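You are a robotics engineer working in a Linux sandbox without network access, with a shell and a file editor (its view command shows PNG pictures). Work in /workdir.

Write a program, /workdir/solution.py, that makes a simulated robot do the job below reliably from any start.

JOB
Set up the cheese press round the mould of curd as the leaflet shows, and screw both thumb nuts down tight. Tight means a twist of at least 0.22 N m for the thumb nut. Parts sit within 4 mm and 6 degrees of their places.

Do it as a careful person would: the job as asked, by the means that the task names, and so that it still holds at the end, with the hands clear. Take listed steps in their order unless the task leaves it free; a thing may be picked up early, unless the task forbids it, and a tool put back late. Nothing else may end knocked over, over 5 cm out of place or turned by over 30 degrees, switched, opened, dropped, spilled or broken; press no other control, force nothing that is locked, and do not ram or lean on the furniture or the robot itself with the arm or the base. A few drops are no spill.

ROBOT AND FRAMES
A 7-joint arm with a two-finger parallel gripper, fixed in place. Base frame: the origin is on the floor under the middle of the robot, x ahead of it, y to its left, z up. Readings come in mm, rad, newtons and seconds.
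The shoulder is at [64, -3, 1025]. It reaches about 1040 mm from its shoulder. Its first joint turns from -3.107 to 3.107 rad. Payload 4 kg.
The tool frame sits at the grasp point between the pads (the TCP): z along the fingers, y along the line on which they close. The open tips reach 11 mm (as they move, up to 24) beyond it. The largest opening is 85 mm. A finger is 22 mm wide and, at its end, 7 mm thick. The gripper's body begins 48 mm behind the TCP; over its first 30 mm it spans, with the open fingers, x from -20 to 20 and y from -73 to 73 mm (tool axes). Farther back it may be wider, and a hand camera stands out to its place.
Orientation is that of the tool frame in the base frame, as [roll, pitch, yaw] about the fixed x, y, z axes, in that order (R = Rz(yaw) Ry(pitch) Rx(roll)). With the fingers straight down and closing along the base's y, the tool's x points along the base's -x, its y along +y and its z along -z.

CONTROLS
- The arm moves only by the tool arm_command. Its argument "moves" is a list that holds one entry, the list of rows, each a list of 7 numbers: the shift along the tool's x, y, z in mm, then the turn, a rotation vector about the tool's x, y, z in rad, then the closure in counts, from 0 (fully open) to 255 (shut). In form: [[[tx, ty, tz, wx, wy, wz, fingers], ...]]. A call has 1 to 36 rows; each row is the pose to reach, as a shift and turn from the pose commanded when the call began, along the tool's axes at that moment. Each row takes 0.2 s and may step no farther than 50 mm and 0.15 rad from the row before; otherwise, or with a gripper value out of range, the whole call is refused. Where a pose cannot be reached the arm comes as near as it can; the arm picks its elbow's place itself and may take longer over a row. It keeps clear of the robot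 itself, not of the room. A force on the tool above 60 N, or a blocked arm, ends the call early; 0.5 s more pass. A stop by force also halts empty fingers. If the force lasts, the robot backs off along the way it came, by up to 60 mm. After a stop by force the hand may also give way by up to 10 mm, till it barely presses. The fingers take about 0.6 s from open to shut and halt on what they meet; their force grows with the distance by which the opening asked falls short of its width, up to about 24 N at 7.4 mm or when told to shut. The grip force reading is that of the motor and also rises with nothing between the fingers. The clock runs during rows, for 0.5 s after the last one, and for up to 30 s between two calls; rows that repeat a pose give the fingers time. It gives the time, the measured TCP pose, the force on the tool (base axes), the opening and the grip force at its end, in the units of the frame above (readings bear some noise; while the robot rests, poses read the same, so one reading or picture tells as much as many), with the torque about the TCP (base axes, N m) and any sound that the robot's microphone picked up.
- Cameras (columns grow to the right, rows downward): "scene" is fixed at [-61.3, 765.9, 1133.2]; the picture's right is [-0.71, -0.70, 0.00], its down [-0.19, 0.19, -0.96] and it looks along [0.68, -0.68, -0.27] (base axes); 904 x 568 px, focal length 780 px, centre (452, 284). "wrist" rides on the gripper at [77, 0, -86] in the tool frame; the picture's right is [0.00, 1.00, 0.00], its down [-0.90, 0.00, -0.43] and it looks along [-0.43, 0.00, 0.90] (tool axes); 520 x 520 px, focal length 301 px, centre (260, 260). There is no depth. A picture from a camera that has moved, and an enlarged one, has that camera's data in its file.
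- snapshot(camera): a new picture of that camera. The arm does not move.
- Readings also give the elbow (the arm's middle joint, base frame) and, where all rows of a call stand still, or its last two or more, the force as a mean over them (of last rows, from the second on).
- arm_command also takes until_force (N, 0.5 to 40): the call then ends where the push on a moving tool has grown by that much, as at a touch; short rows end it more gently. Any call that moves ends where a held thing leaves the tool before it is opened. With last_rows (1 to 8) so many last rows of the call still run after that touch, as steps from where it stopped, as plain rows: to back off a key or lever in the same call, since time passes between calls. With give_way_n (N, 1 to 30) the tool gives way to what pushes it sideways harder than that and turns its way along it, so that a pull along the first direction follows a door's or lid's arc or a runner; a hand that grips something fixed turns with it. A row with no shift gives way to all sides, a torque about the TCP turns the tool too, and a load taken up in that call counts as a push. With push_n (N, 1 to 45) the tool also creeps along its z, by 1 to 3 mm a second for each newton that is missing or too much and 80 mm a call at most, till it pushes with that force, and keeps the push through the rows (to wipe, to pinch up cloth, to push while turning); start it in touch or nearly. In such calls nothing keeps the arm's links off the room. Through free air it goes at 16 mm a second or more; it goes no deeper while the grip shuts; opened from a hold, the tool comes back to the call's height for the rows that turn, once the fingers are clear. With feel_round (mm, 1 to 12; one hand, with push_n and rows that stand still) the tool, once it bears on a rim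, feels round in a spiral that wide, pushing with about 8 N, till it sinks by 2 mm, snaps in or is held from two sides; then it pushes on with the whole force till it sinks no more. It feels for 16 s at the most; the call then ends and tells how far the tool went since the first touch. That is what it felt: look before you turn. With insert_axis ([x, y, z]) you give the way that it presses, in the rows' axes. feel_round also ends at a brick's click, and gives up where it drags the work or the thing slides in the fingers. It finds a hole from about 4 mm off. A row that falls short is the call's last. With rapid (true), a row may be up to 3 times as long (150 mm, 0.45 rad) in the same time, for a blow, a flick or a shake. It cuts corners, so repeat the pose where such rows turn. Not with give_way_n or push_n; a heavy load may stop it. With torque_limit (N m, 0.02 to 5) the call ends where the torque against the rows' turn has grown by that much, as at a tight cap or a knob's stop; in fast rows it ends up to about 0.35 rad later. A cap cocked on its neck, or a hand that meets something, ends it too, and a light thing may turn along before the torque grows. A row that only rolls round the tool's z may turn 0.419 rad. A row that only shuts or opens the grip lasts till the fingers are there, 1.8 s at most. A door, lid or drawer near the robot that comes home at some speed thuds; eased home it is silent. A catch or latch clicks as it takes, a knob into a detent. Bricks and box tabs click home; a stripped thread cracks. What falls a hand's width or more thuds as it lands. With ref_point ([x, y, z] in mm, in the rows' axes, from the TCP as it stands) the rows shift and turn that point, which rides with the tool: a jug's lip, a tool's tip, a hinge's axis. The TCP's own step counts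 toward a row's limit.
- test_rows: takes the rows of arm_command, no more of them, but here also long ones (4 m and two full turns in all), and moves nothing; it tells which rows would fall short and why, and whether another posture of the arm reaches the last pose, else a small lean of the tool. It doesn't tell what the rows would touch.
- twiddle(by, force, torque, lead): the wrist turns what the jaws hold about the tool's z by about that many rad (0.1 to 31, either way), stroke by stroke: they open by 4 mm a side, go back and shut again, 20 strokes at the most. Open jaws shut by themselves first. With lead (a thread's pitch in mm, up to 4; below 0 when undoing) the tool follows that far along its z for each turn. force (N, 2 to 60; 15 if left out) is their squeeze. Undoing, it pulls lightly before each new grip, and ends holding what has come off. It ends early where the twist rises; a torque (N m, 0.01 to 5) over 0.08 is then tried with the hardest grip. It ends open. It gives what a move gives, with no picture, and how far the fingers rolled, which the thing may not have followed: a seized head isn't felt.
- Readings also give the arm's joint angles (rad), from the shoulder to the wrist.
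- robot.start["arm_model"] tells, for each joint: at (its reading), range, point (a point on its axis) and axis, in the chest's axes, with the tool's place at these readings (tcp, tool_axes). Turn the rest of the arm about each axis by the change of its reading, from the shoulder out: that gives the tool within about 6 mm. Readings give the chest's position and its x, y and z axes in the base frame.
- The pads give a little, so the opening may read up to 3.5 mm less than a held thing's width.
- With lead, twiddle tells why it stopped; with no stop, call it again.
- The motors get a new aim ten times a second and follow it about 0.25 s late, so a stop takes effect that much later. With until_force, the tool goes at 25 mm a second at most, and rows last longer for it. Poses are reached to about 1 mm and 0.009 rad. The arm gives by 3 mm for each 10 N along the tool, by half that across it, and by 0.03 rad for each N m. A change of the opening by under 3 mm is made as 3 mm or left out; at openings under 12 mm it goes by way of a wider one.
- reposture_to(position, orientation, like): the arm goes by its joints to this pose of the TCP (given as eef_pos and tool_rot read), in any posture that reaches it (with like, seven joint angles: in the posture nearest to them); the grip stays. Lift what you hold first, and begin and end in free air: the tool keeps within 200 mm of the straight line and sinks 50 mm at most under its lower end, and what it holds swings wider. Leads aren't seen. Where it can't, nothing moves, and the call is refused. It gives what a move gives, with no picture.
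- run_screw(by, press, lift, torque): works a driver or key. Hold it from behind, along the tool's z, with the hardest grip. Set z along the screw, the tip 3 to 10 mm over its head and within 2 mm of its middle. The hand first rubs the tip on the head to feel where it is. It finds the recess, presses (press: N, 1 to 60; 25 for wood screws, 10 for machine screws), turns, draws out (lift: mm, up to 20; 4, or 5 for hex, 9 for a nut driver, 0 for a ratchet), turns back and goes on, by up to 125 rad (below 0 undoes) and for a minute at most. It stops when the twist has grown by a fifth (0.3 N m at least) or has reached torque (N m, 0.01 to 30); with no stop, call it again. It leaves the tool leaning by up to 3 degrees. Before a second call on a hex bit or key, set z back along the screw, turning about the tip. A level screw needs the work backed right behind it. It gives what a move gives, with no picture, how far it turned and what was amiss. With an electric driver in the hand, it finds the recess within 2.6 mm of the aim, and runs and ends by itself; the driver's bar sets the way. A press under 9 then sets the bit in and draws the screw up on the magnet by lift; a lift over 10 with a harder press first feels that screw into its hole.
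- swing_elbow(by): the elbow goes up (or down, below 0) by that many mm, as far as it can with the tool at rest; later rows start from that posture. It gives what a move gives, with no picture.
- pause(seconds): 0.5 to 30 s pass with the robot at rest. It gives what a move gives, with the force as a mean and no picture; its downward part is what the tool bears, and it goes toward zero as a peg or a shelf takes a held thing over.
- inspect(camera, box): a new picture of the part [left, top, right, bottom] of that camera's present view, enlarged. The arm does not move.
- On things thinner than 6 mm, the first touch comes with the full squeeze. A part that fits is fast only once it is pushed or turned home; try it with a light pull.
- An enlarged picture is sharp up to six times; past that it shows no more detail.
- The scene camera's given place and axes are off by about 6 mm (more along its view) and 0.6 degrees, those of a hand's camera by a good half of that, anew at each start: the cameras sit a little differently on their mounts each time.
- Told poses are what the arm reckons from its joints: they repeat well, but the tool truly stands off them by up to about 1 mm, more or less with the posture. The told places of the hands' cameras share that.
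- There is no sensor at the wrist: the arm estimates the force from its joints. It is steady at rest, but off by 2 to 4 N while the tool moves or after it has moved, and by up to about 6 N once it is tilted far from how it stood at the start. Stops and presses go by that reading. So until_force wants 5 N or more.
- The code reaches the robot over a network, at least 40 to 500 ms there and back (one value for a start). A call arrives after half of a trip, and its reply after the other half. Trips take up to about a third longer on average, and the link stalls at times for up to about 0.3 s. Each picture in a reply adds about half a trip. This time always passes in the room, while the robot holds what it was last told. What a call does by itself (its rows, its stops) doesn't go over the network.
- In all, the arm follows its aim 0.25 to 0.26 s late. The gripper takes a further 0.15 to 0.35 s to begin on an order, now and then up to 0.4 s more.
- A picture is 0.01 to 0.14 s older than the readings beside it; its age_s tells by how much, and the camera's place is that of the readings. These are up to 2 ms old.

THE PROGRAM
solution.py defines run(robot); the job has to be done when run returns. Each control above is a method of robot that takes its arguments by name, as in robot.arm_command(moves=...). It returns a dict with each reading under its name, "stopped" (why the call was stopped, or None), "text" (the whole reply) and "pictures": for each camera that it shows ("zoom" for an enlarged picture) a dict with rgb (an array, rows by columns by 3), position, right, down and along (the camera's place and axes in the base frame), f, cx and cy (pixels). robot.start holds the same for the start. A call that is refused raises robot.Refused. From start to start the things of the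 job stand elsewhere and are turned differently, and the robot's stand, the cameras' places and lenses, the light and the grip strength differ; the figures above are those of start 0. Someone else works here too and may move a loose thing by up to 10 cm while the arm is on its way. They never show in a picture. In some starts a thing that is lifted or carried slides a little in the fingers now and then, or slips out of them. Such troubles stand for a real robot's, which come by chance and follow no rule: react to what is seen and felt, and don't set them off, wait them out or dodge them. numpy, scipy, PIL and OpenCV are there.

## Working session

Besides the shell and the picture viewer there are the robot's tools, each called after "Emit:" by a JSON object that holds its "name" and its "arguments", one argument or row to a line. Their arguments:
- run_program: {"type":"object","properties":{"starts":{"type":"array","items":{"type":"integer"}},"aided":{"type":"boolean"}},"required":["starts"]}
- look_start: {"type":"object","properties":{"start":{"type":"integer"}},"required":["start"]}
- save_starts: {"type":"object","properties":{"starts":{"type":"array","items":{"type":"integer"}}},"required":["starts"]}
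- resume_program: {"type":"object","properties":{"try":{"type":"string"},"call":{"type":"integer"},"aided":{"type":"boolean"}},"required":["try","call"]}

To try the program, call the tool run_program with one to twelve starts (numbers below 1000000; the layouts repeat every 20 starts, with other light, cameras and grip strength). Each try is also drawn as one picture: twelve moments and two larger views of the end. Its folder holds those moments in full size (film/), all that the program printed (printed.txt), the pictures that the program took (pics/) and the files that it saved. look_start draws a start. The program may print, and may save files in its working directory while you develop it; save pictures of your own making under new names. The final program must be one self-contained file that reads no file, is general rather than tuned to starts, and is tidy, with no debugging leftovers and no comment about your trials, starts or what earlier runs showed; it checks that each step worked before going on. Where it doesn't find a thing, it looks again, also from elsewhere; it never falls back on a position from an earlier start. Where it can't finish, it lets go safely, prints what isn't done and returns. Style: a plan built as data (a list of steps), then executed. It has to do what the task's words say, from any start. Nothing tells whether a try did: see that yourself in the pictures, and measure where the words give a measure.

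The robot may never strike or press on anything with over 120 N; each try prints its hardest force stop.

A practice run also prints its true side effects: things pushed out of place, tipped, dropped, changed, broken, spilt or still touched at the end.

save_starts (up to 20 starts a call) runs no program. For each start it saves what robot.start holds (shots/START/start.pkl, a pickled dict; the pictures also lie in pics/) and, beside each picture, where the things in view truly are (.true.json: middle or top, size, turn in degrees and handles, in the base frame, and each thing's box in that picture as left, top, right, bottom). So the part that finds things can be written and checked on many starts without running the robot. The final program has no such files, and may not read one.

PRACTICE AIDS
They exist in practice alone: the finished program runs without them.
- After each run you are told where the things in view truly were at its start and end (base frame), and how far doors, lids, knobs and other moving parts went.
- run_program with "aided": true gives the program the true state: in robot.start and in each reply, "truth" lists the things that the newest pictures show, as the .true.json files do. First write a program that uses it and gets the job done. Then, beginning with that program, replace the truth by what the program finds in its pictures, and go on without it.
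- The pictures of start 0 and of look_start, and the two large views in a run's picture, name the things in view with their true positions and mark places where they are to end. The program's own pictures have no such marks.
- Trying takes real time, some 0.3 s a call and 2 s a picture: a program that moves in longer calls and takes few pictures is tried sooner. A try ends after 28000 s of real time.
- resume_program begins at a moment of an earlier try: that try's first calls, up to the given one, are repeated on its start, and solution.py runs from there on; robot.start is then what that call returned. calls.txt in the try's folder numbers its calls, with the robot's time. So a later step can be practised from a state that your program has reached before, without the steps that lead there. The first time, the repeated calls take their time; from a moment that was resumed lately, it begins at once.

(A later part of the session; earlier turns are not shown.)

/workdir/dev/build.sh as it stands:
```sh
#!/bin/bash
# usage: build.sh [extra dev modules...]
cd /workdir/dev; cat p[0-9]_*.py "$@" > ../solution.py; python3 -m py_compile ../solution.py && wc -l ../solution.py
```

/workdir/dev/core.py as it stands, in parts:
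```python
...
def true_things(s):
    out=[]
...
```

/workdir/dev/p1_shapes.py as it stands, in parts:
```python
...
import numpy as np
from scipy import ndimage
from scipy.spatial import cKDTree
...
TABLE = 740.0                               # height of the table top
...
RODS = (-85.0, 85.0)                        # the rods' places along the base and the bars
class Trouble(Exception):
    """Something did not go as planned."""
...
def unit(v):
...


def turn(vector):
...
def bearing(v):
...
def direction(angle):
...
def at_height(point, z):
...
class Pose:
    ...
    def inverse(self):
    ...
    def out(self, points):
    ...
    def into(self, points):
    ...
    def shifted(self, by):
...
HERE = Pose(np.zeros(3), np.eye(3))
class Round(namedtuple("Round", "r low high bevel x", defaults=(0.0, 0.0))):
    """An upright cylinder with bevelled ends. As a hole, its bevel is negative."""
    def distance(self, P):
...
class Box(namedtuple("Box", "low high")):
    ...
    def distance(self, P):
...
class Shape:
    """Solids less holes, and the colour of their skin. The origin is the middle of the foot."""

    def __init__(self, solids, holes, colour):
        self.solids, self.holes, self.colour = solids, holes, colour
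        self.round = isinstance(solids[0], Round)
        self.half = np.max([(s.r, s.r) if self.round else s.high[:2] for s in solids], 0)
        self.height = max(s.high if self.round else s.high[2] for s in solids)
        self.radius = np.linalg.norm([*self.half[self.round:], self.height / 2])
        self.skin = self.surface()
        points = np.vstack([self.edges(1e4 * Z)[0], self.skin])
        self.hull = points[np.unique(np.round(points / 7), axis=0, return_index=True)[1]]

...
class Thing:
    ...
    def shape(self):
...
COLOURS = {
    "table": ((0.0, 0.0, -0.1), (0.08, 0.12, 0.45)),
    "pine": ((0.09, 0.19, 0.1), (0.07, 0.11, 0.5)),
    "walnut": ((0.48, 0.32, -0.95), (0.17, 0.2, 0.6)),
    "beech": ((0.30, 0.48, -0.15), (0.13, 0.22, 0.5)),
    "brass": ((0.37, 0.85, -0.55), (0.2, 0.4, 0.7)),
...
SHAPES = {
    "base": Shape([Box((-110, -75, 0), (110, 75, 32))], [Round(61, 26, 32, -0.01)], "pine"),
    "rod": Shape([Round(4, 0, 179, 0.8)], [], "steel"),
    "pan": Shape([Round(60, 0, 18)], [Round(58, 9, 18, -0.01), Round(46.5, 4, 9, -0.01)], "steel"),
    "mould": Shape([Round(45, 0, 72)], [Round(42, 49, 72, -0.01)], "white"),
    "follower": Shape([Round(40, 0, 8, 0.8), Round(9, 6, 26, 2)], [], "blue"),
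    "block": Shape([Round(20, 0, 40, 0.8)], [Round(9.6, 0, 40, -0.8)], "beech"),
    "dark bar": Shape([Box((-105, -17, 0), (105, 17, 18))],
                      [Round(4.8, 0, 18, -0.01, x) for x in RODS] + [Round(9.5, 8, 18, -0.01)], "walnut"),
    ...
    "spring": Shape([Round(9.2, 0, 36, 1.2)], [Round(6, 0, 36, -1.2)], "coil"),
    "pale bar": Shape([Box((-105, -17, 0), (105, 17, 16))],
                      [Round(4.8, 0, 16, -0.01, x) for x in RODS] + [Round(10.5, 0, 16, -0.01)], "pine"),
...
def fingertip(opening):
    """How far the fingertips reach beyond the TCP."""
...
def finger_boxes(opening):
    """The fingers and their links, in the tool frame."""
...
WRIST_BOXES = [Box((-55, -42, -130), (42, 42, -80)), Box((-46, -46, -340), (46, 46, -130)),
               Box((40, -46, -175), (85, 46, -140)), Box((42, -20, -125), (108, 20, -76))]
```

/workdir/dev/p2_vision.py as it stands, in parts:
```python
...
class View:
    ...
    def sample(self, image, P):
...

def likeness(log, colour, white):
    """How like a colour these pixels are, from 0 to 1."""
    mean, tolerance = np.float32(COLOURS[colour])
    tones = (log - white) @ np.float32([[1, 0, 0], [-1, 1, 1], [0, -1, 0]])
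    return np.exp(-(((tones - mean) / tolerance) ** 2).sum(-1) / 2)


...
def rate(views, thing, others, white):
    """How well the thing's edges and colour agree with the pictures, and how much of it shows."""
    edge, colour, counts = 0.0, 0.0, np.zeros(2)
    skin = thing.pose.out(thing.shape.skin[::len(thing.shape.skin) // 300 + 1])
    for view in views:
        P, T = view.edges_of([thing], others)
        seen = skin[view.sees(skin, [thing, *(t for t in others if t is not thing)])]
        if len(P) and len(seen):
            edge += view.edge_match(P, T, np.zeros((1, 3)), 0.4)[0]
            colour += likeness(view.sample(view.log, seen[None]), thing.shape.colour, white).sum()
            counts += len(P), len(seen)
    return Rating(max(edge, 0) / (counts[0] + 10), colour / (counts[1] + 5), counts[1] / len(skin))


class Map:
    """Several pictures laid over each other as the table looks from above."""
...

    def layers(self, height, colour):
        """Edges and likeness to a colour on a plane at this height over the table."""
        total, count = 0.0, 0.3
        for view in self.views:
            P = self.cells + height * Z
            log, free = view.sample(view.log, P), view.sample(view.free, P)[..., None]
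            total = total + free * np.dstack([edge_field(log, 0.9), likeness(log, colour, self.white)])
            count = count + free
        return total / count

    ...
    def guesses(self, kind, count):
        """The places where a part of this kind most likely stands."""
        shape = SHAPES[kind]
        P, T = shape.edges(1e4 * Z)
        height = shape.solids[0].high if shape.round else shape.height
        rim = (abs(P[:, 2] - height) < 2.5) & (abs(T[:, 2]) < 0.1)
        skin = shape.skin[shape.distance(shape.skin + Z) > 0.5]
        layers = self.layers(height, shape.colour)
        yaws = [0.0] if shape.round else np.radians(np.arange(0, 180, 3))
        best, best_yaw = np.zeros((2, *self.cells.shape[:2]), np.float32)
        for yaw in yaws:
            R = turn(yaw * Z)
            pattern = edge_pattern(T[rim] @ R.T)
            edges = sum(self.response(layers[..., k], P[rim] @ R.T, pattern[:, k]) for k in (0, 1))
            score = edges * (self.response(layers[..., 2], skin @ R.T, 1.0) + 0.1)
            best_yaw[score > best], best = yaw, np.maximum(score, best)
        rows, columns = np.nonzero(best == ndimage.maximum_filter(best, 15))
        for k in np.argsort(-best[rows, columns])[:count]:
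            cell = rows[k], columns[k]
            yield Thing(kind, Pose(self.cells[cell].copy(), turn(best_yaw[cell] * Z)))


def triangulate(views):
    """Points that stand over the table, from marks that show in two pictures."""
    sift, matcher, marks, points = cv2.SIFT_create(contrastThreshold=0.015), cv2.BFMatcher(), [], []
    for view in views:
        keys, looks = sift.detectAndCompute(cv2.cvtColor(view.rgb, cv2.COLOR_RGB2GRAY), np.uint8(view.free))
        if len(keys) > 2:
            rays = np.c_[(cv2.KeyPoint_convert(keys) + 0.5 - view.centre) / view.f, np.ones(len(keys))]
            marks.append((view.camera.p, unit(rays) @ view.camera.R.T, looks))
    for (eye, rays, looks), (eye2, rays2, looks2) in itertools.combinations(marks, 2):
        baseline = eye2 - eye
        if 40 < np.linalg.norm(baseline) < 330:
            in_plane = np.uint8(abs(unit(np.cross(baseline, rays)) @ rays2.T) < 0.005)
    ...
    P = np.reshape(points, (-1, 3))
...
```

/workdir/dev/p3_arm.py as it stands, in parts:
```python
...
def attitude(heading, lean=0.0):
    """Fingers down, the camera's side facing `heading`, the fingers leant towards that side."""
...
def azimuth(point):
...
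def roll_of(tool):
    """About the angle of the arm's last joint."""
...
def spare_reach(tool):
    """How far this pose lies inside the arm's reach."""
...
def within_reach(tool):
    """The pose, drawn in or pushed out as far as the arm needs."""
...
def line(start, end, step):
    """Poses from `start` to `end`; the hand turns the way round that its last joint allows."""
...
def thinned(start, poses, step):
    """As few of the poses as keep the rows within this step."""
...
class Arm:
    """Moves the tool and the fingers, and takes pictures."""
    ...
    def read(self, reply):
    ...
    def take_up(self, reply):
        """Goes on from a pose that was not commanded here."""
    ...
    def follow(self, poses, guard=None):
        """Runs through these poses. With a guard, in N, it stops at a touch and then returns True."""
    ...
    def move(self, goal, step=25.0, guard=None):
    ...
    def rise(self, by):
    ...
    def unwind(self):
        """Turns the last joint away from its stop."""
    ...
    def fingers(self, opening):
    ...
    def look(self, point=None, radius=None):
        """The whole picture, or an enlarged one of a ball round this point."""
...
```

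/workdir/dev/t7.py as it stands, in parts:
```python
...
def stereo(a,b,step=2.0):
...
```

View /workdir/v/a.png

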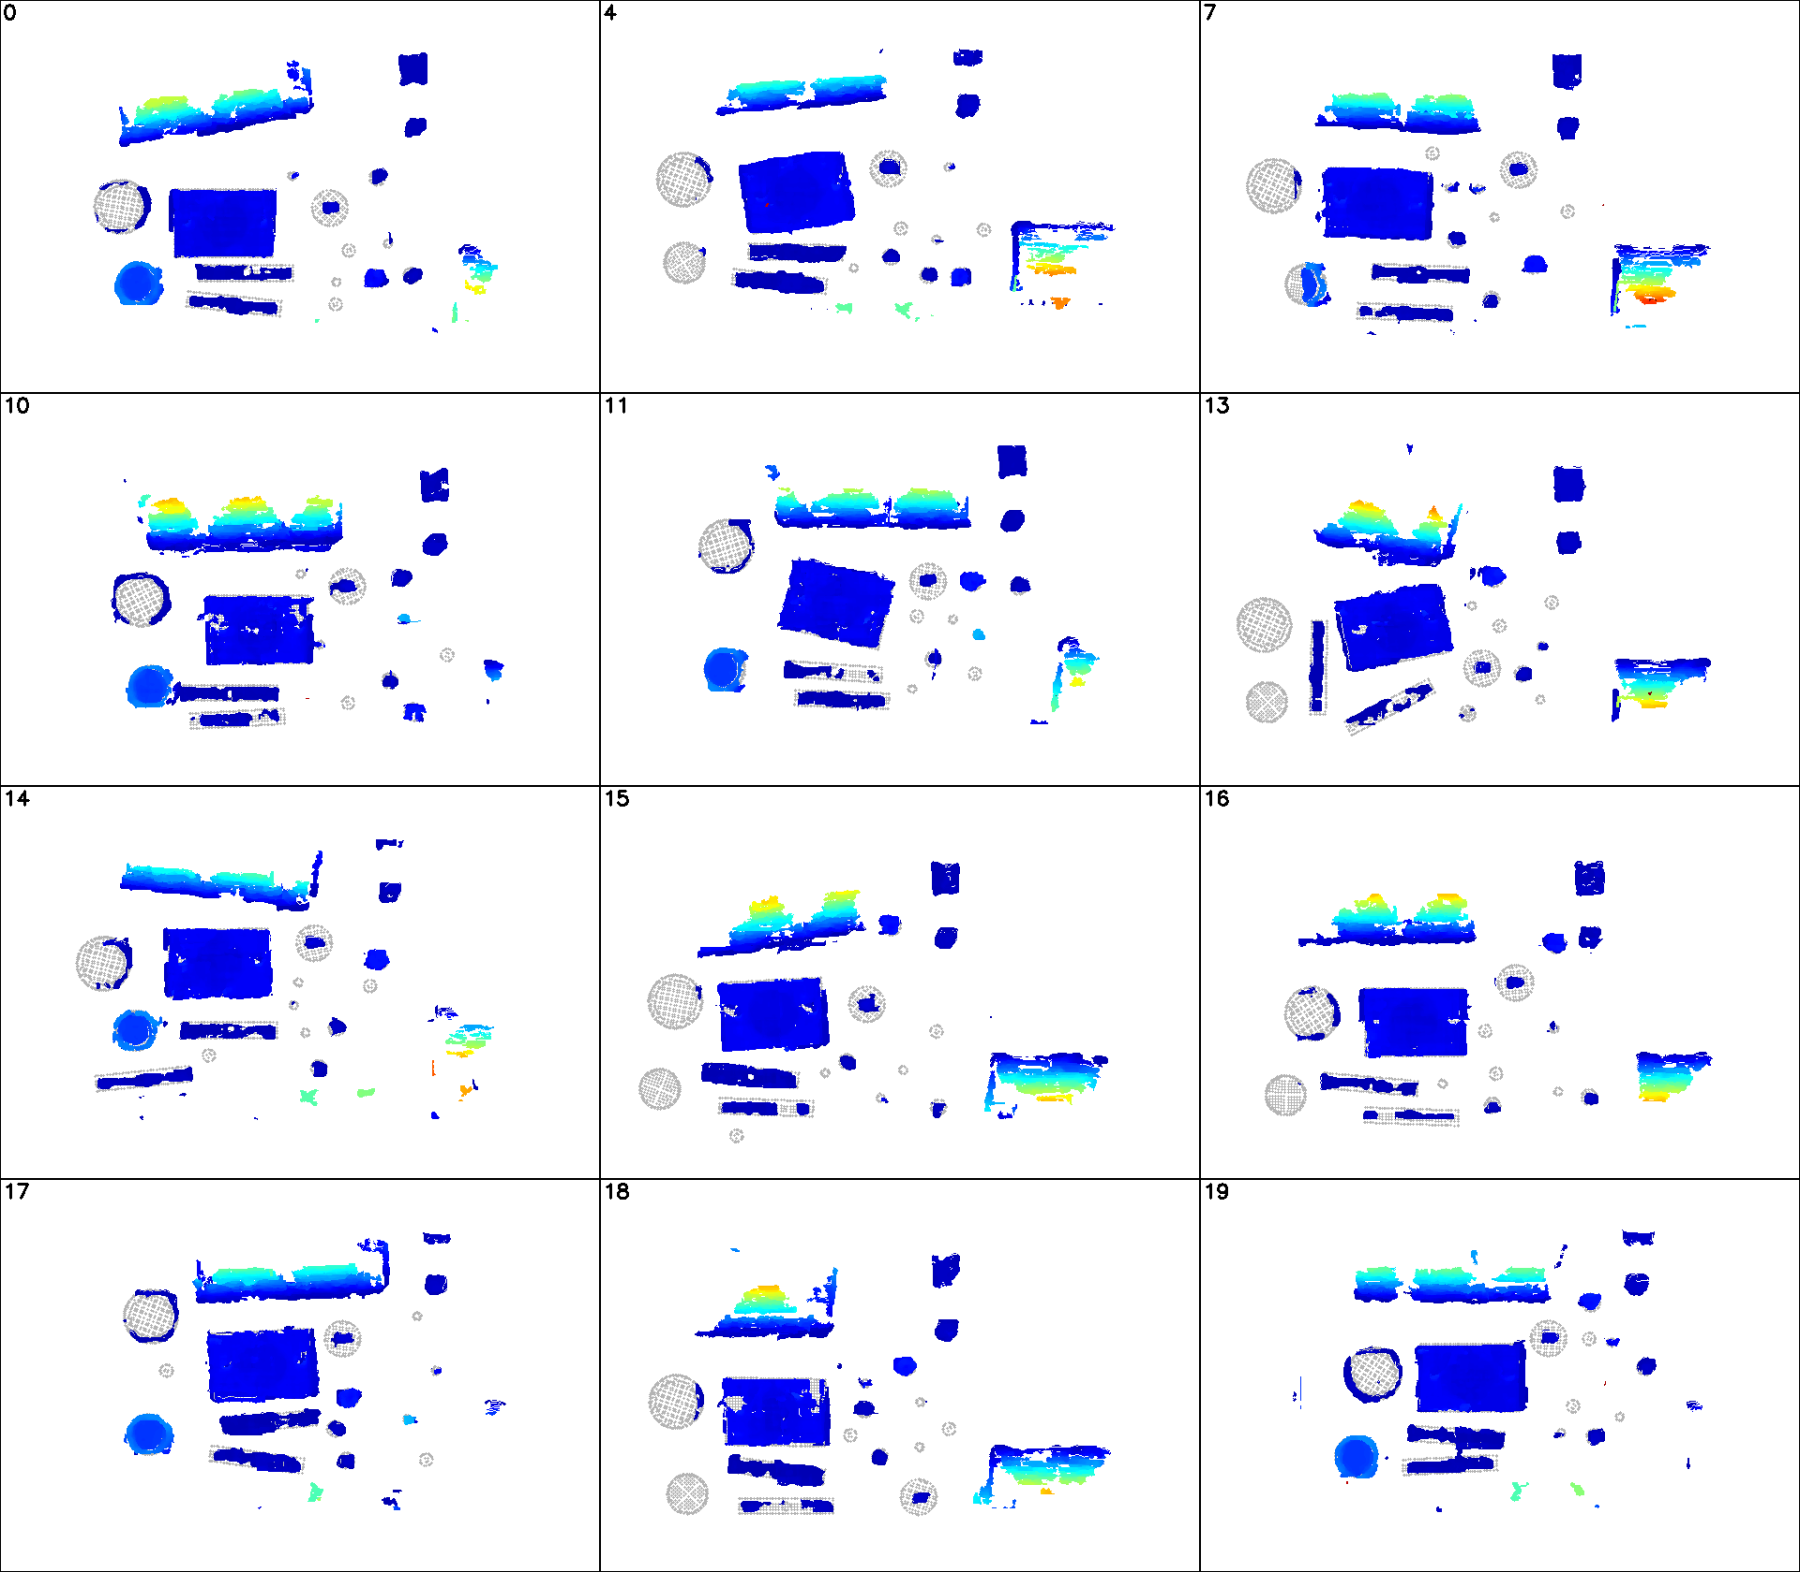

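```bash
cd /workdir/dev; python3 - <<'EOF'
s=open('p2_vision.py').read()
s=s[:s.index("def triangulate")]+'''def stereo(a, b, step=2.5):
    """Points on what stands over the table, from two pictures taken side by side."""
    baseline = at_height(b.camera.p - a.camera.p, 0)
    u, v = np.meshgrid(np.arange(-700, 700, step), np.arange(-450, 450, step))
    P = at_height(a.camera.p + baseline / 2, TABLE) + np.dstack([u, v]) @ unit(np.array([baseline, np.cross(Z, baseline)]))
    free = [view.sample(view.free, P) > 0.9 for view in (a, b)]
    matcher = cv2.StereoSGBM_create(-8, 128, 7, 1200, 7000, 1, 31, 12, 200, 2, cv2.STEREO_SGBM_MODE_SGBM_3WAY)
    shifts = matcher.compute(*(view.sample(view.rgb, P) * f[..., None] for view, f in zip((a, b), free))) / 16
    rows, columns = np.nonzero((shifts > 0) & free[0])
    shift, P = shifts[rows, columns], P[rows, columns]
    P = P + (a.camera.p - P) * (shift / (shift + np.linalg.norm(baseline) / step))[:, None]
    return P[free[1][rows, np.maximum(np.int32(columns - shift), 0)] & (P[:, 2] > TABLE + 12)]


def standing(P):
    """The points thinned out, and without patches that float in the air."""
    _, first, count = np.unique(np.round(P / 12), axis=0, return_index=True, return_counts=True)
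    P = P[first[count > 3]]
    pairs = cKDTree(P).query_pairs(32, output_type="ndarray")
    links = sparse.coo_matrix((np.ones(len(pairs)), pairs.T), shape=(len(P),) * 2)
    patch = sparse.csgraph.connected_components(links, directed=False)[1]
    return P[np.isin(patch, patch[P[:, 2] < TABLE + 35]) | (np.bincount(patch)[patch] > 60)]
'''
s=s.replace('''def likeness(log, colour, white):
    """How like a colour these pixels are, from 0 to 1."""
    mean, tolerance = np.float32(COLOURS[colour])
    tones = (log - white) @ np.float32([[1, 0, 0], [-1, 1, 1], [0, -1, 0]])
    return np.exp(-(((tones - mean) / tolerance) ** 2).sum(-1) / 2)''','''def likeness(log, colours, white):
    """How like the nearest of some colours these pixels are, from 0 to 1."""
    tones = (log - white) @ np.float32([[1, 0, 0], [-1, 1, 1], [0, -1, 0]])
    offs = [(((tones - mean) / spread) ** 2).sum(-1) for mean, spread in np.float32([COLOURS[c] for c in colours])]
    return np.exp(-np.min(offs, 0) / 2)''').replace("shape.colour","shape.colours").replace("def layers(self, height, colour)","def layers(self, height, colours)").replace("likeness(log, colour, self.white)","likeness(log, colours, self.white)").replace("likeness to a colour on","likeness to some colours on")
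s=s.replace("score = edges * (self.response","score = np.maximum(edges, 0) ** 2 * (self.response")
open('p2_vision.py','w').write(s)
s=open('p1_shapes.py').read()
s=s.replace("from scipy import ndimage","from scipy import ndimage, sparse")
s=s.replace('''    def __init__(self, solids, holes, colour):
        self.solids, self.holes, self.colour = solids, holes, colour''','''    def __init__(self, solids, holes, *colours):
        self.solids, self.holes, self.colours = solids, holes, colours''').replace("and the colour of their skin","and the colours of their skin")
s=s.replace('''[Round(42, 49, 72, -0.01)], "white")''','''[Round(42, 49, 72, -0.01)], "white", "curd")''')
s=s.replace('''    "table": ((0.0, 0.0, -0.1), (0.08, 0.12, 0.45)),\n''','''    "curd": ((0.08, 0.45, -0.1), (0.1, 0.2, 0.5)),\n''')
open('p1_shapes.py','w').write(s)
EOF
cat > p4_bench.py <<'EOF'


# ---------------------------------------------------------------- the table and what is on it

# The loose parts and their numbers, those that are easiest to tell first.
KIT = {"follower": 1, "dark bar": 1, "pale bar": 1, "mould": 1, "pan": 1, "block": 1,
       "nut": 2, "seat": 2, "post": 1, "spring": 2}
# Rows of places from which the table is looked over. Every other time the second set is used.
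SURVEYS = [[(370, (-400, -230, -60, 110, 280, 450)), (630, (390, 210, 30, -150, -330))],
           [(440, (-310, -140, 30, 200, 370, 530)), (690, (290, 120, -50, -220))]]


def doubt_on_table(thing):
    return [9, 9, 0, 0, 0, 0 if thing.shape.round else 0.06]


class Bench:
    """Knows where everything stands, and takes the hand past it."""

    def __init__(self, arm):
        self.arm = arm
        self.press, self.loose = {}, []         # parts that are in place, by name, and the others
        self.held, self.hold = None, None       # the part in the fingers, and its pose in the tool frame
        self.clutter = None                     # points on the things that are no parts
        self.phantoms = []                      # what a closer look showed not to be there
        self.white = None                       # the colour of the table top
        self.surveys = itertools.cycle(SURVEYS)

    @property
    def things(self):
        return [*self.press.values(), *self.loose]

    def rate(self, views, thing):
        return rate(views, thing, self.things + [self.held] * bool(self.held), self.white)

    def fit(self, views, group, doubt, search, axes=np.eye(3)):
        fit(views, group, self.things + [self.held] * bool(self.held), doubt, search, axes)

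    def obstacles(self, without=None):
        """Points on everything but the table, each with the distance to keep from it."""
        hulls = np.vstack([t.pose.out(t.shape.hull) for t in self.things if t is not without])
        clutter = np.empty((0, 3)) if self.clutter is None else self.clutter
        return np.vstack([hulls, clutter]), np.r_[np.zeros(len(hulls)), 0.15 * (clutter[:, 2] - TABLE)]

    def gaps(self, tool, opening, obstacles, load=()):
        """The distance to the obstacles from each piece of the hand and of its load."""
        P, margins = tool.into(obstacles[0]), obstacles[1]
        near = (np.hypot(P[:, 0], P[:, 1]) < 170) & (P[:, 2] < 140)
        P, margins = P[near], margins[near]
        pieces = [*finger_boxes(opening), *WRIST_BOXES, *load]
        return np.array([np.min(piece.distance(P) - margins, initial=40) for piece in pieces])

    def travel(self, goal):
        """Takes the hand to a pose, going over whatever is in the way."""
        start, obstacles, best = self.arm.aim, self.obstacles(), (-np.inf, None)
        load = [Thing(self.held.kind, self.hold)] if self.held else []
        for level in np.arange(0, 360, 30) + max(start.p[2], goal.p[2]):
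            stops = [start, *(within_reach(Pose(at_height(t.p, level), t.R)) for t in (start, goal)), goal]
            legs = [[within_reach(pose) for pose in line(a, b, 12)[:-1]] + [b] for a, b in zip(stops, stops[1:])]
            up, over, down = (min(self.gaps(p, self.arm.width, obstacles, load).min() for p in leg) for leg in legs)
            merit = min(up + 17, over, down + 17, 22)
            if merit > best[0] + 2:
                best = merit, legs
            if merit >= 20 or level > 1130:
                break
        if best[0] < 8:
            raise Trouble("there is no free way for the hand")
        for leg in best[1]:
            if np.abs(np.r_[leg[-1].p - self.arm.aim.p, 50 * (leg[-1].R - self.arm.aim.R).ravel()]).max() > 1:
                self.arm.follow(thinned(self.arm.aim, leg, 28 if self.held else 42))

    def view_from(self, point, heading, lean, distance):
        """Takes the camera to look at this point."""
        R = attitude(heading, lean)
        tool = Pose(point - R @ (self.arm.mount.p + distance * unit(Z - 0.35 * X)), R)
        obstacles = self.obstacles()
        poses = (within_reach(tool.shifted(up * Z)) for up in range(0, 300, 15))
        self.travel(next((p for p in poses if self.gaps(p, self.arm.width, obstacles).min() > 22), tool))

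    def survey(self):
        """Looks over the whole table and notes the parts that are not yet in place."""
        arm, views, pairs = self.arm, [], []
        arm.rise(max(1090 - arm.aim.p[2], 0))
        arm.fingers(85)
        for x, places in next(self.surveys):
            wide = []
            for y in places:
                path = line(arm.aim, Pose(np.array([x, y, 1090.0]), attitude(0, 0.44)), 40)
                arm.follow([within_reach(pose) for pose in path])
                views.append(arm.look(arm.tool.p + [140, 0, -350], 210))
                wide += [arm.look()] if self.clutter is None else []
            pairs += zip(wide, wide[1:])
        self.loose = []
        if self.press:
            self.follow_press(views)
        else:
            self.white = np.median(np.vstack([v.log[::4, ::4].reshape(-1, 3) for v in views]), 0)
            self.find_press(views)
        if pairs:
            for view in itertools.chain(*pairs):
                view.camera = view.told @ arm.camera_seat
            self.clutter = standing(np.vstack([stereo(*pair) for pair in pairs]))
        chart = Map(views, self.white)
        for kind, number in KIT.items():
            number -= sum(t.kind == kind for t in self.press.values())
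            for part in self.candidates(chart, kind) if number else []:
                if number and self.has_room(part):
                    self.loose.append(part)
                    number -= 1
            self.clutter = self.clutter[np.min([t.distance(self.clutter) for t in self.things], 0) > 22]

    def has_room(self, part):
        """Whether a part can stand here: not inside another one, nor under anything else."""
        over = np.empty((0, 3)) if self.clutter is None else self.clutter
        over = over[over[:, 2] > TABLE + part.shape.height + 20]
        return (all(t.distance(part.pose.out(part.shape.hull)).min() > -3 for t in self.things)
                and (np.linalg.norm((over - part.middle)[:, :2], axis=1) < 25).sum() < 6
                and all(t.kind != part.kind or np.linalg.norm(t.middle - part.middle) > 8 for t in self.phantoms))

    def candidates(self, chart, kind):
        """Parts of this kind that the pictures show, the likeliest first."""
        scores = {}
        for guess in itertools.islice(filter(self.has_room, chart.guesses(kind, 40)), 7):
            self.fit(chart.views, [guess], doubt_on_table(guess), 12 if guess.shape.radius > 50 else 5)
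            rating = self.rate(chart.views, guess)
            if rating.edges > (0.3 if kind == "spring" else 0.48) and rating.colour > 0.2:
                scores[guess] = rating.edges * min(rating.colour, 0.35)
        return sorted(scores, key=scores.get, reverse=True)

    def find_press(self, views):
        """Finds the base and its rods, and calibrates the camera on them."""
        base = next(iter(self.candidates(Map(views, self.white), "base")), None)
        if base is None:
            raise Trouble("the base of the press was not found")
        group = [base] + [Thing("rod", base.pose @ HERE.shifted(x * X + 38 * Z)) for x in RODS]
        self.press = dict(zip(("base", "rod 1", "rod 2"), group))
        views = list(views)
        for swing in (-1.6, 0, 1.6):
            self.view_from(base.pose.p + 60 * Z, azimuth(base.pose.p) + swing, 0.1, 380)
            views.append(self.arm.look(base.pose.p + 70 * Z, 170))
        for search in (18, 3):
            fit(views, group, [], [20, 20, 0, 0, 0, 0.05], search, camera_doubt=[4] * 3 + [0.008] * 3)
        self.arm.camera_seat = views[0].told.inverse() @ views[0].camera

    def follow_press(self, views):
        """Follows the press, with all that is on it, in case it has been shifted."""
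        base = self.press["base"]
        before = base.pose
        self.fit(views, [base], doubt_on_table(base), 5)
        if self.rate(views, base).edges < 0.45:
            guesses = list(Map(views, self.white).guesses("base", 5))
            for guess in guesses:
                fit(views, [guess], [], doubt_on_table(guess), 8)
            pose = max([base, *guesses], key=lambda t: rate(views, t, [], self.white).edges).pose
            base.pose = pose if pose.R[:, 0] @ before.R[:, 0] > 0 else pose @ Pose(0 * Z, turn(np.pi * Z))
        for thing in self.press.values():
            if thing is not base:
                thing.pose = base.pose @ before.inverse() @ thing.pose

    def view_press(self):
        """A picture of the press from the front."""
        base = self.press["base"].pose
        ahead = bearing(base.R[:, 1] * np.sign(base.R[:, 1] @ direction(azimuth(base.p))))
        self.view_from(base.p + 130 * Z, ahead, 0.9, 340)
        view = self.arm.look(base.p + 120 * Z, 150)
        self.follow_press([view])
        return view
EOF
cat > p5_steps.py <<'EOF'


# ---------------------------------------------------------------- the work

# How a part is held: the opening to come with, its width, the heights on the part between
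# which the pads bear, and how far from the part's axis they do.
Grip = namedtuple("Grip", "opening width low high offset", defaults=(0.0,))
GRIPS = {
    "pan": Grip(14, 3, 10.5, 18, 59),
    "mould": Grip(16, 4, 53, 72, 43.5),
    "follower": Grip(32, 18, 11, 26),
    "block": Grip(52, 40, 22, 40),
    "dark bar": Grip(44, 34, 2.5, 18),
    "post": Grip(32, 18, 62, 85),
    "seat": Grip(40, 28, 2.5, 10),
    "spring": Grip(32, 18, 14, 36),
    "pale bar": Grip(42, 34, 2.5, 16),
    "nut": Grip(48, 35, 8, 20),
}
LEANS = (0.0, 0.1, 0.2, 0.3, 0.42, -0.15)
HOVER = 85.0                # height over the grip from which a part is looked at
SIGHT = 35.0                # height over the first touch from which its place is looked at
TOUCH = 7.0                 # force at which a move ends, in N
PITCH = 1.25                # of the rods' thread
TIGHT = 0.35                # twist to which the nuts are turned, in N m
# Offsets, in the tool's x and y, at which a part is tried that did not go in at once.
NUDGES = [(0, 0), (1, 0), (-1, 0), (0, 1), (0, -1), (2, 0), (-2, 0), (1.3, 1.5), (-1.3, -1.5), (1.3, -1.5), (-1.3, 1.5)]


def grip_pose(kind, lean, side=0):
    """The pose of the tool in the frame of an upright part."""
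    grip, R = GRIPS[kind], attitude(0, lean)
    middle = (grip.low + grip.high) / 2
    beyond = (middle - grip.low - 11 * abs(np.sin(lean))) / np.cos(lean)
    return Pose(side * grip.offset * Y + middle * Z + (beyond - fingertip(grip.width)) * R[:, 2], R)


def spun(pose, angle):
    return pose @ Pose(np.zeros(3), turn(angle * Z))


class Fitter:
    """Takes parts up, puts them in place and screws the nuts down."""

    def __init__(self, robot):
        self.arm = Arm(robot)
        self.bench = Bench(self.arm)

    def best_spin(self, kind, pose, grip, above, obstacles):
        """The best turn of a grip about the axis of a part in this pose, and what it costs."""
        options = [(np.inf, 0.0)]
        for angle in np.arange(0, 2 * np.pi, np.pi / 12 if SHAPES[kind].round else np.pi):
            tool = spun(pose, angle) @ grip
            spare = min(spare_reach(tool), spare_reach(tool.shifted(above * Z)))
            if spare > 0 and abs(roll_of(tool)) < 2.4:
                gaps = self.bench.gaps(tool, GRIPS[kind].opening, obstacles)
                if gaps.min() > -0.5:
                    crowding = np.exp(-gaps[:-len(WRIST_BOXES)] / 4).sum() + 4 * np.exp(-gaps[-len(WRIST_BOXES):] / 8).sum()
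                    options.append((crowding + 0.5 * np.exp(-spare / 15) + 0.05 * roll_of(tool) ** 2, angle))
        return min(options)

    def plan_grip(self, part, goal, above):
        """A grip that serves both where the part stands and where it is to go, with its turns there."""
        obstacles, options = self.bench.obstacles(without=part), []
        for lean, side in itertools.product(LEANS, (1, -1) if GRIPS[part.kind].offset else (0,)):
            grip = grip_pose(part.kind, lean, side)
            cost, spin = self.best_spin(part.kind, part.pose, grip, HOVER, obstacles)
            goal_cost, goal_spin = self.best_spin(part.kind, goal, grip, above, obstacles)
            options.append((cost + goal_cost + abs(lean), grip, spin, goal_spin))
        cost, *plan = min(options, key=lambda option: option[0])
        if cost == np.inf:
            raise Trouble(f"the {part.kind} cannot be reached")
        return plan

    def confirm(self, view, part, search):
        """Fits a loose part to a close picture, and checks that it is still there."""
        self.bench.fit([view], [part], doubt_on_table(part), search)
        rating = self.bench.rate([view], part)
        if rating.edges < 0.4 or rating.colour < 0.15:
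            self.bench.phantoms = [*self.bench.phantoms[-3:], part]
            raise Trouble(f"the {part.kind} is not where it was seen")

    def pick(self, part, grip, spin):
        arm, bench, size = self.arm, self.bench, GRIPS[part.kind]
        part.pose = spun(part.pose, spin)
        arm.fingers(size.opening)
        bench.travel((part.pose @ grip).shifted(HOVER * Z))
        view = arm.look()
        self.confirm(view, part, 6)
        for other in bench.loose:
            rating = bench.rate([view], other)
            if np.linalg.norm(other.middle - part.middle) < 200 and rating.seen > 0.3 and rating.edges < 0.12:
                raise Trouble(f"the {other.kind} has been moved")
        arm.move((part.pose @ grip).shifted(HOVER * Z))
        if arm.move(part.pose @ grip, 5, TOUCH):
            raise Trouble(f"the fingers met something at the {part.kind}")
        self.confirm(arm.look(part.middle, part.shape.radius + 8), part, 3)
        if np.linalg.norm((part.pose @ grip).p - arm.tool.p) > 1:
            arm.move(part.pose @ grip)
        arm.fingers(0)
        if not max(size.width - 4, 1.5) < arm.width < size.width + 3:
            arm.fingers(size.opening)
            raise Trouble(f"the fingers missed the {part.kind}")
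        ideal, seen = grip.inverse(), arm.tool.inverse() @ part.pose
        bench.hold = Pose(np.array([seen.p[0], ideal.p[1], seen.p[2]]), ideal.R)
        bench.held, arm.held_width = part, arm.width
        bench.loose.remove(part)
        arm.move(arm.aim.shifted(HOVER * Z), 12)

    def goal_of(self, step):
        """The pose in which the step's part is to end."""
        press = self.bench.press
        height = press[step.support].pose.p[2] + step.rise
        middle = np.mean([press[name].pose.p for name in step.guides], 0)
        return Pose(at_height(middle, height), turn(bearing(press["base"].pose.R[:, 0]) * Z))

    def sight(self, step, spin):
        """Holds the part over its place, and measures both in one picture."""
        arm, bench, part = self.arm, self.bench, self.bench.held
        goal = spun(self.goal_of(step), spin)
        aside = 0 if part.shape.round else -45 * goal.R[:, 1] * np.sign(goal.R[:, 1] @ direction(azimuth(goal.p)))
        bench.travel((goal @ bench.hold.inverse()).shifted((step.entry + SIGHT) * Z + aside))
        part.pose = arm.tool @ bench.hold
        view = arm.look(part.pose.p - 10 * Z, part.shape.radius + 32)
        bench.fit([view], [part], [3, 0.5, 3, 0.01, 0.05, 0 if part.shape.round else 0.005], 8, arm.tool.R)
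        if bench.rate([view], part).edges < 0.35:
            raise Trouble(f"the {part.kind} sits badly in the fingers")
        bench.hold = arm.tool.inverse() @ part.pose
        guides = [bench.press[name] for name in step.guides]
        bench.fit([view], guides, [3, 3, 0, 0, 0, 0], 4)
        if max(bench.rate([view], guide).edges for guide in guides) < 0.3:
            raise Trouble(f"the place of the {part.kind} is not where it was seen")

    def insert(self, step, spin):
        """Lowers the held part into its place, feeling for it where it does not go in at once."""
        arm, bench = self.arm, self.bench
        for attempt, nudge in enumerate([(0, 0), *NUDGES]):
            if attempt < 2:
                self.sight(step, spin)
            goal = spun(self.goal_of(step), spin)
            tool = (goal @ bench.hold.inverse()).shifted(goal.R @ [*nudge, 0])
            heights = [step.entry + 4, step.entry - 3, 5, step.end]
            stops = [tool.shifted(h * Z) for h in sorted(heights, reverse=True)]
            if attempt < 2:
                arm.move(Pose(at_height(stops[0].p, arm.aim.p[2]), stops[0].R))
            arm.move(stops[0], 10)
            arm.follow([p for a, b, pace in zip(stops, stops[1:], (1.2, 5, 1.2)) for p in line(a, b, pace)], TOUCH)
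            if arm.aim.p[2] - tool.p[2] < min(step.entry / 2, 4):
                return goal
            arm.move(Pose(at_height(arm.aim.p, stops[0].p[2]), arm.aim.R), 8)
        raise Trouble(f"the {step.name} does not go into its place")

    def let_go(self, rise):
        self.arm.fingers(GRIPS[self.bench.held.kind].opening)
        self.bench.held = None
        self.arm.move(self.arm.aim.shifted(rise * Z), 12)

    def put(self, step):
        """Puts one part in place and checks that it is there."""
        bench = self.bench
        goal = self.goal_of(step)
        parts = [t for t in bench.loose if t.kind == step.kind]
        if not parts:
            raise Trouble(f"the {step.name} was not found")
        part = min(parts, key=lambda t: np.linalg.norm(t.middle - goal.p))
        grip, spin, goal_spin = self.plan_grip(part, goal, step.entry + SIGHT)
        self.pick(part, grip, spin)
        part.pose = self.insert(step, goal_spin)
        self.let_go(step.entry + SIGHT)
        bench.press[step.name] = part
        view = bench.view_press()
        seen = Thing(part.kind, part.pose)
        fit([view], [seen], [t for t in bench.things if t is not part], [1, 1, 4, 0.02, 0.02, 0], 6)
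        rating = rate([view], seen, [t for t in bench.things if t is not part], bench.white)
        if rating.edges < 0.3 or not -8 < seen.pose.p[2] - part.pose.p[2] < 5:
            del bench.press[step.name]
            raise Trouble(f"the {step.name} did not stay in its place")

    def nut_heights(self, names):
        view, heights = self.bench.view_press(), {}
        for name in names:
            nut = self.bench.press[name]
            self.bench.fit([view], [nut], [0, 0, 5, 0, 0, 0], 6)
            heights[name] = nut.pose.p[2]
        return heights

    def turn_nut(self, nut, angle):
        """Turns a nut down by this angle at most. Returns how far it went and whether it is tight."""
        arm, bench, obstacles = self.arm, self.bench, self.bench.obstacles(without=nut)
        upright = Pose(nut.pose.p, turn(azimuth(nut.pose.p) * Z))
        grips = (grip_pose("nut", lean) for lean in np.arange(0, 0.2, 0.01))
        grip = next((g for g in grips if spare_reach(upright @ g) > 0), None)
        if grip is None:
            raise Trouble("a nut cannot be reached")
        arm.fingers(GRIPS["nut"].opening)
        bench.travel(within_reach((upright @ grip).shifted(45 * Z)))
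        view = arm.look(nut.middle, 40)
        bench.fit([view], [nut], [2, 2, 0, 0, 0, 0], 4)
        if bench.rate([view], nut).edges < 0.35:
            raise Trouble("a nut is not on its rod")
        tool = Pose(nut.pose.p, upright.R) @ grip
        arm.move(within_reach(tool.shifted(16 * Z)), 10)
        if arm.move(tool, 3, TOUCH):
            raise Trouble("the fingers met something at a nut")
        reply = arm.robot.twiddle(by=float(angle), lead=PITCH, torque=TIGHT)
        arm.take_up(reply)
        arm.opening = arm.width
        arm.rise(45)
        arm.unwind()
        return reply["fingers rolled"], "rose to the torque" in (reply["stopped"] or "")

    def tighten(self, step):
        """Screws the nuts down by turns, so that the bars stay level, till neither goes further."""
        seat = self.bench.press[step.support].pose.p[2] + step.rise
        tight = set()
        for _ in range(24):
            heights = self.nut_heights(step.nuts)
            name = max(set(step.nuts) - tight, key=heights.get)
            drop = max(heights[name] - max(seat + 1, min(heights.values()) - 0.5), 0.0) if heights[name] > seat + 1.5 else 0
            drop = max(drop, min(heights[name] - min(heights.values()), 1.0) + 0.7)
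            rolled, stopped = self.turn_nut(self.bench.press[name], min(drop / PITCH * 2 * np.pi, 31))
            tight = (tight if rolled < 1.0 else set()) | ({name} if stopped else set())
            if len(tight) == len(step.nuts):
                return
        raise Trouble("the nuts do not come tight")

    def recover(self):
        """Frees the hand and looks over the table anew."""
        if self.bench.held and self.arm.held_width:
            raise SystemExit("held")
        self.bench.held = None
        self.bench.survey()


# A part goes `rise` over the foot of its support, centred on its guides. It first meets them
# `entry` over that place, and is let go at a touch or else at `end` over it.
Put = namedtuple("Put", "name kind guides support rise entry end", defaults=(-4.0,))
Tighten = namedtuple("Tighten", "name nuts support rise")
PLAN = [
    Put("pan", "pan", ["base"], "base", 26, 6),
    Put("mould", "mould", ["pan"], "pan", 4, 5),
    Put("follower", "follower", ["mould"], "mould", 49, 23),
    Put("block", "block", ["follower"], "follower", 8, 18),
    Put("dark bar", "dark bar", ["rod 1", "rod 2"], "block", 40, 90),
    Put("post", "post", ["dark bar"], "dark bar", 8, 10),
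    Put("seat 1", "seat", ["rod 1"], "dark bar", 18, 72, end=1.2),
    Put("seat 2", "seat", ["rod 2"], "dark bar", 18, 72, end=1.0),
    Put("spring 1", "spring", ["rod 1"], "seat 1", 10, 62, end=1.2),
    Put("spring 2", "spring", ["rod 2"], "seat 2", 10, 62, end=1.2),
    Put("pale bar", "pale bar", ["rod 1", "rod 2"], "spring 1", 36, 29),
    Put("nut 1", "nut", ["rod 1"], "rod 1", 175, 4),
    Put("nut 2", "nut", ["rod 2"], "rod 2", 175, 4),
    Tighten("tightening of the nuts", ["nut 1", "nut 2"], "pale bar", 16),
]


def run(robot):
    fitter = Fitter(robot)
    fitter.arm.unwind()
    fitter.bench.survey()
    for step in PLAN:
        for attempt in range(3):
            try:
                (fitter.put if isinstance(step, Put) else fitter.tighten)(step)
                break
            except Trouble as trouble:
                print(f"{step.name}: {trouble}")
                fitter.recover()
        else:
            print("Not done:", ", ".join(s.name for s in PLAN[PLAN.index(step):]))
            return
    fitter.bench.view_press()
    print("The press is set up and both nuts are tight.")
EOF
cat > d_log.py <<'EOF'


# ======== development logging (not part of the final program)
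import pickle,time,traceback,sys
_L=open('log.txt','w'); _S=dict(arm=None,n=0,truth={},fits=[],step='')
np.set_printoptions(precision=1,suppress=True,linewidth=200,floatmode='fixed')
def log(*a):
    arm=_S['arm']; print(f"[{arm.reply['time_s'] if arm else 0:6.1f} c{_S['n']}]",*a,file=_L,flush=True)
class _Robot:
    def __init__(s,r): s._r=r; s.start=r.start; s.Refused=r.Refused
    def __getattr__(s,name):
        def call(**k):
            d=getattr(s._r,name)(**k); _S['n']+=1
            if d.get('truth'): _S['truth']=d['truth']
            if name=='twiddle': log('twiddle',k,d['fingers rolled'],d.get('strokes'),d['stopped'],d['eef_pos'],d['wrist_force'],d['joint angles'][6])
            elif d.get('stopped'): log('  stop',d['stopped'][:70],d['eef_pos'],'F',d['wrist_force'],'w',d['grip_width'])
            for l in d['text'].split('\n'):
                if 'sound' in l or 'hear' in l: log('  SOUND',l[:100])
            return d
        return call
_TK={'base':'press base','post':'post','pan':'pan','mould':'mould','follower':'disc','block':'block','dark bar':'dark','pale bar':'pale','seat':'seat','spring':'coil','nut':'nut'}
def _true(t):
    c=[x for x in _S['truth'] if _TK.get(t.kind,'??') in x['name']]
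    if not c: return ''
    x=min(c,key=lambda x:np.linalg.norm(x['centre']-t.middle)); d=t.middle-x['centre']
    return f"err{d if t.kind!='base' else d[:2]} tilt{x['tilt']}"
_fit=fit
def fit(views,group,others,doubt,search,axes=np.eye(3),**k):
    b=[t.pose for t in group]; rec=None
    if len(views)==1:
        v=views[0]; rec=dict(call=_S['n'],step=_S['step'],who=sys._getframe(1).f_code.co_name+'/'+sys._getframe(2).f_code.co_name,cam=(v.camera.p,v.camera.R),tool=(v.tool.p,v.tool.R),w=_S['arm'].width,f=v.f,c=v.centre,
            jpg=cv2.imencode('.jpg',v.rgb,[1,96])[1],group=[(t.kind,t.pose.p,t.pose.R) for t in group],others=[(t.kind,t.pose.p,t.pose.R) for t in others if t not in group],doubt=doubt,search=search,axes=axes,truth=_S['truth'])
    _fit(views,group,others,doubt,search,axes,**k)
    if rec:
        rec['after']=[(t.kind,t.pose.p,t.pose.R) for t in group]; _S['fits'].append(rec); t=group[0]
        r=[rate(views,g,others,_S['fitter'].bench.white) for g in group]
        log(f"  fit#{len(_S['fits'])-1}",rec['who'],t.kind,'moved',(t.middle-b[0].out(Z*t.shape.height/2))@axes,'deg',np.degrees(Rotation.from_matrix(t.pose.R@b[0].R.T).as_rotvec()@axes),*[f'{x.edges:.2f}/{x.colour:.2f}/{x.seen:.2f}' for x in r],_true(t))
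def _wrap(cls,name,before=None,after=None):
    f=getattr(cls,name)
    def g(s,*a,**k):
        if before: before(s,*a,**k)
        try: r=f(s,*a,**k)
        except Trouble as e:
            if not hasattr(e,'told'): e.told=1; log('TROUBLE',name,e)
            raise
        if after: after(s,r,*a,**k)
        return r
    setattr(cls,name,g)
def _step(s,step): _S['step']=step.name; log('==',step.name); _dump()
def _dump():
    b=_S['fitter'].bench; a=_S['arm']
    pickle.dump(dict(fits=_S['fits'],white=b.white,clutter=b.clutter,seat=(a.camera_seat.p,a.camera_seat.R),things=[(t.kind,t.pose.p,t.pose.R) for t in b.things]),open('log.pkl','wb'))
_wrap(Fitter,'__init__',after=lambda s,r,*a:_S.update(arm=s.arm,fitter=s))
_wrap(Fitter,'put',_step); _wrap(Fitter,'tighten',_step)
_wrap(Fitter,'plan_grip',after=lambda s,r,part,goal,above:log('  grip lean',round(float(np.arcsin(r[0].R[2,0])),2),'roll',round(roll_of(spun(part.pose,r[1])@r[0]),1),round(roll_of(spun(goal,r[2])@r[0]),1),'at',part.pose.p[:2]))
_wrap(Fitter,'insert',after=lambda s,r,step,spin:log('  IN dz',round((s.arm.tool@s.bench.hold).p[2]-r.p[2],1),'aim',round((s.arm.aim@s.bench.hold).p[2]-r.p[2],1),'xy',((s.arm.tool@s.bench.hold).p-r.p)[:2],'F',s.arm.reply['wrist_force'],'w',s.arm.width))
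_wrap(Fitter,'nut_heights',after=lambda s,r,*a:log('  heights',{k:round(float(v),1) for k,v in r.items()}))
_wrap(Bench,'survey',after=lambda s,r:log('survey',len(s.loose),'clutter',len(s.clutter),'missing',[k for k,n in KIT.items() if sum(t.kind==k for t in s.things)!=n]))
_run=run
def run(robot):
    t0=time.time()
    try: _run(_Robot(robot))
    except BaseException: log(traceback.format_exc()); print(traceback.format_exc()[-300:])
    _dump(); log('real',round(time.time()-t0))
EOF
./build.sh d_log.py; python3 - <<'EOF'
import os; os.chdir('/workdir/dev')
import sys; sys.path.insert(0,'.')
from t6 import *
class A: pass
for s in (13,15,18,4,7):
    L,V=views(s); b=Bench(A()); b.white=L['white']; T=true_things(s); M=Map(V,b.white); t0=time.time()
    print(s,[(k,[min(np.linalg.norm(c.pose.p-t.pose.p) for t in T if t.kind==k).round() for c in b.candidates(M,k)]) for k in ('mould','pan')],time.time()-t0)
# planner check on all layouts
class FA: pass
for s in range(20):
    f=Fitter.__new__(Fitter); f.bench=b=Bench(A()); T=true_things(s); base=T[0]
    b.press=dict(zip(('base','rod 1','rod 2'),[base]+[Thing('rod',base.pose@HERE.shifted(x*X+38*Z)) for x in RODS])); b.loose=T[1:]; out=[]; t0=time.time()
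    for st in PLAN[:-1]:
        goal=f.goal_of(st); part=min([t for t in b.loose if t.kind==st.kind],key=lambda t:np.linalg.norm(t.middle-goal.p))
        try:
            g,sp,gs=f.plan_grip(part,goal,st.entry+SIGHT); ob=b.obstacles(part)
            out.append(f"{np.arcsin(g.R[2,0]):.1f}/{b.gaps(spun(part.pose,sp)@g,GRIPS[st.kind].opening,ob).min():.0f}/{b.gaps(spun(goal,gs)@g,GRIPS[st.kind].opening,ob).min():.0f}")
        except Trouble as e: out.append('XXX '+st.name)
        b.loose.remove(part); part.pose=goal; b.press[st.name]=part
    print(s,*out,round(time.time()-t0))
EOF
```

```text
1128 ../solution.py
13 [('mould', [np.float64(2.0)]), ('pan', [np.float64(3.0), np.float64(183.0), np.float64(291.0)])] 2.8879358768463135
15 [('mould', [np.float64(2.0), np.float64(1.0)]), ('pan', [np.float64(2.0), np.float64(221.0)])] 2.8516685962677
18 [('mould', [np.float64(1.0)]), ('pan', [np.float64(1.0), np.float64(220.0), np.float64(224.0)])] 2.7629027366638184
4 [('mould', [np.float64(1.0)]), ('pan', [np.float64(1.0), np.float64(254.0)])] 2.8877761363983154
7 [('mould', [np.float64(2.0)]), ('pan', [np.float64(2.0)])] 3.148939609527588
0 0.0/24/4 -0.1/40/31 0.0/40/12 0.0/30/12 0.1/15/5 0.0/40/37 0.4/30/5 0.4/21/5 0.0/32/10 0.0/40/10 0.0/2/12 0.0/40/16 0.0/40/16 5
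1 0.4/28/5 0.0/40/23 0.1/38/11 0.0/40/12 0.1/12/5 0.1/40/36 0.4/40/5 0.4/40/5 0.3/25/12 0.0/40/10 0.1/9/12 0.2/40/16 0.0/40/16 4
2 -0.1/36/5 -0.1/40/31 0.0/40/12 0.0/40/12 0.1/21/5 0.0/40/37 0.4/40/5 0.4/34/5 -0.1/30/12 0.0/40/10 0.0/5/12 0.0/40/16 0.0/40/16 5
3 -0.1/40/4 0.0/40/23 0.0/25/12 0.0/40/12 0.1/40/5 0.0/40/37 0.4/37/5 0.4/40/5 0.1/27/11 0.0/40/10 0.0/7/12 0.1/39/16 0.1/40/16 5
4 0.4/28/4 0.0/40/23 0.1/40/11 0.0/20/12 0.2/13/6 0.1/40/37 0.4/25/5 0.4/40/5 0.2/18/12 0.2/40/12 0.3/11/12 0.2/31/16 0.1/40/16 3
5 0.4/10/5 0.0/40/23 0.0/40/12 0.0/40/12 0.1/18/5 0.1/40/40 0.4/25/5 0.4/31/5 0.3/40/12 0.0/40/10 0.1/9/12 0.2/40/16 0.0/40/16 4
6 0.4/26/5 0.0/40/23 0.1/34/11 0.2/40/13 XXX dark bar 0.1/40/40 0.4/27/6 0.4/40/4 0.2/40/12 0.2/40/12 XXX pale bar 0.2/35/17 0.2/40/16 3
7 0.4/40/5 0.0/40/23 0.0/27/12 0.0/40/12 0.1/31/5 0.1/40/36 0.4/10/5 0.4/40/5 0.4/23/12 0.1/40/11 0.2/26/12 0.3/24/16 0.0/40/16 4
8 0.4/24/5 0.0/40/23 0.0/40/12 0.0/40/12 0.1/14/5 0.0/40/38 0.4/30/5 0.4/40/5 0.4/7/12 0.0/40/10 0.0/9/12 0.1/40/16 0.0/40/16 5
9 0.0/24/4 -0.1/40/31 0.0/40/12 0.0/40/12 0.1/20/5 0.0/40/37 0.4/12/5 0.4/40/5 0.1/22/11 0.0/40/10 0.0/9/12 0.0/28/16 0.3/40/16 5
10 -0.1/40/4 -0.1/40/31 0.0/40/12 0.0/33/12 0.1/5/5 0.0/40/37 0.4/39/5 0.4/40/5 0.0/33/10 0.4/7/12 0.0/19/12 0.0/40/16 0.0/40/16 5
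11 0.4/40/5 -0.1/40/31 0.0/32/12 0.0/40/12 0.1/8/5 0.0/40/38 0.4/22/5 0.4/40/5 0.1/40/11 0.0/40/10 0.0/19/12 0.1/40/16 0.0/40/16 5
12 -0.1/22/5 -0.1/40/31 0.0/40/12 0.0/27/12 0.1/13/5 0.0/40/39 0.4/31/5 0.4/40/5 0.0/17/10 0.0/40/10 0.0/32/12 0.0/40/16 0.0/40/16 5
13 -0.1/19/4 0.0/40/23 0.0/38/12 0.0/40/12 0.1/22/5 0.0/40/37 0.4/39/5 0.4/40/5 0.0/14/10 0.0/30/10 0.0/40/12 0.0/40/16 0.0/40/16 5
14 0.4/32/5 0.0/40/23 0.1/40/11 0.1/40/12 XXX dark bar 0.2/40/36 0.4/25/5 0.4/40/5 0.3/32/12 0.2/24/12 0.4/24/12 0.3/40/16 0.2/40/16 3
15 0.4/26/5 0.0/40/23 0.0/40/12 0.2/40/13 0.1/14/5 0.0/40/38 0.4/40/5 0.4/40/5 0.2/20/12 0.0/40/10 0.0/12/12 0.1/20/16 0.0/40/16 5
16 -0.1/20/4 -0.1/40/31 0.0/40/12 0.1/40/12 0.1/11/5 0.0/40/37 0.4/8/5 0.4/24/5 0.0/25/10 0.0/24/10 0.0/15/12 0.0/40/16 0.0/40/16 5
17 0.4/40/5 0.0/40/23 0.1/32/11 0.0/39/12 0.1/28/5 0.1/40/40 0.4/36/5 0.4/40/5 0.4/40/12 0.1/40/11 0.0/10/12 0.1/40/16 0.1/40/16 4
18 0.4/40/5 0.0/40/23 0.0/40/12 0.0/29/12 0.1/22/5 0.0/40/38 0.4/11/5 0.4/25/5 0.1/40/11 0.0/40/10 0.0/10/12 0.1/32/16 0.0/40/16 5
19 -0.1/21/5 0.0/40/23 0.1/25/11 0.4/40/13 0.1/11/5 0.0/40/39 0.4/26/5 0.4/19/5 0.2/40/12 0.0/36/10 0.0/10/12 0.0/40/16 0.1/40/16 4
```

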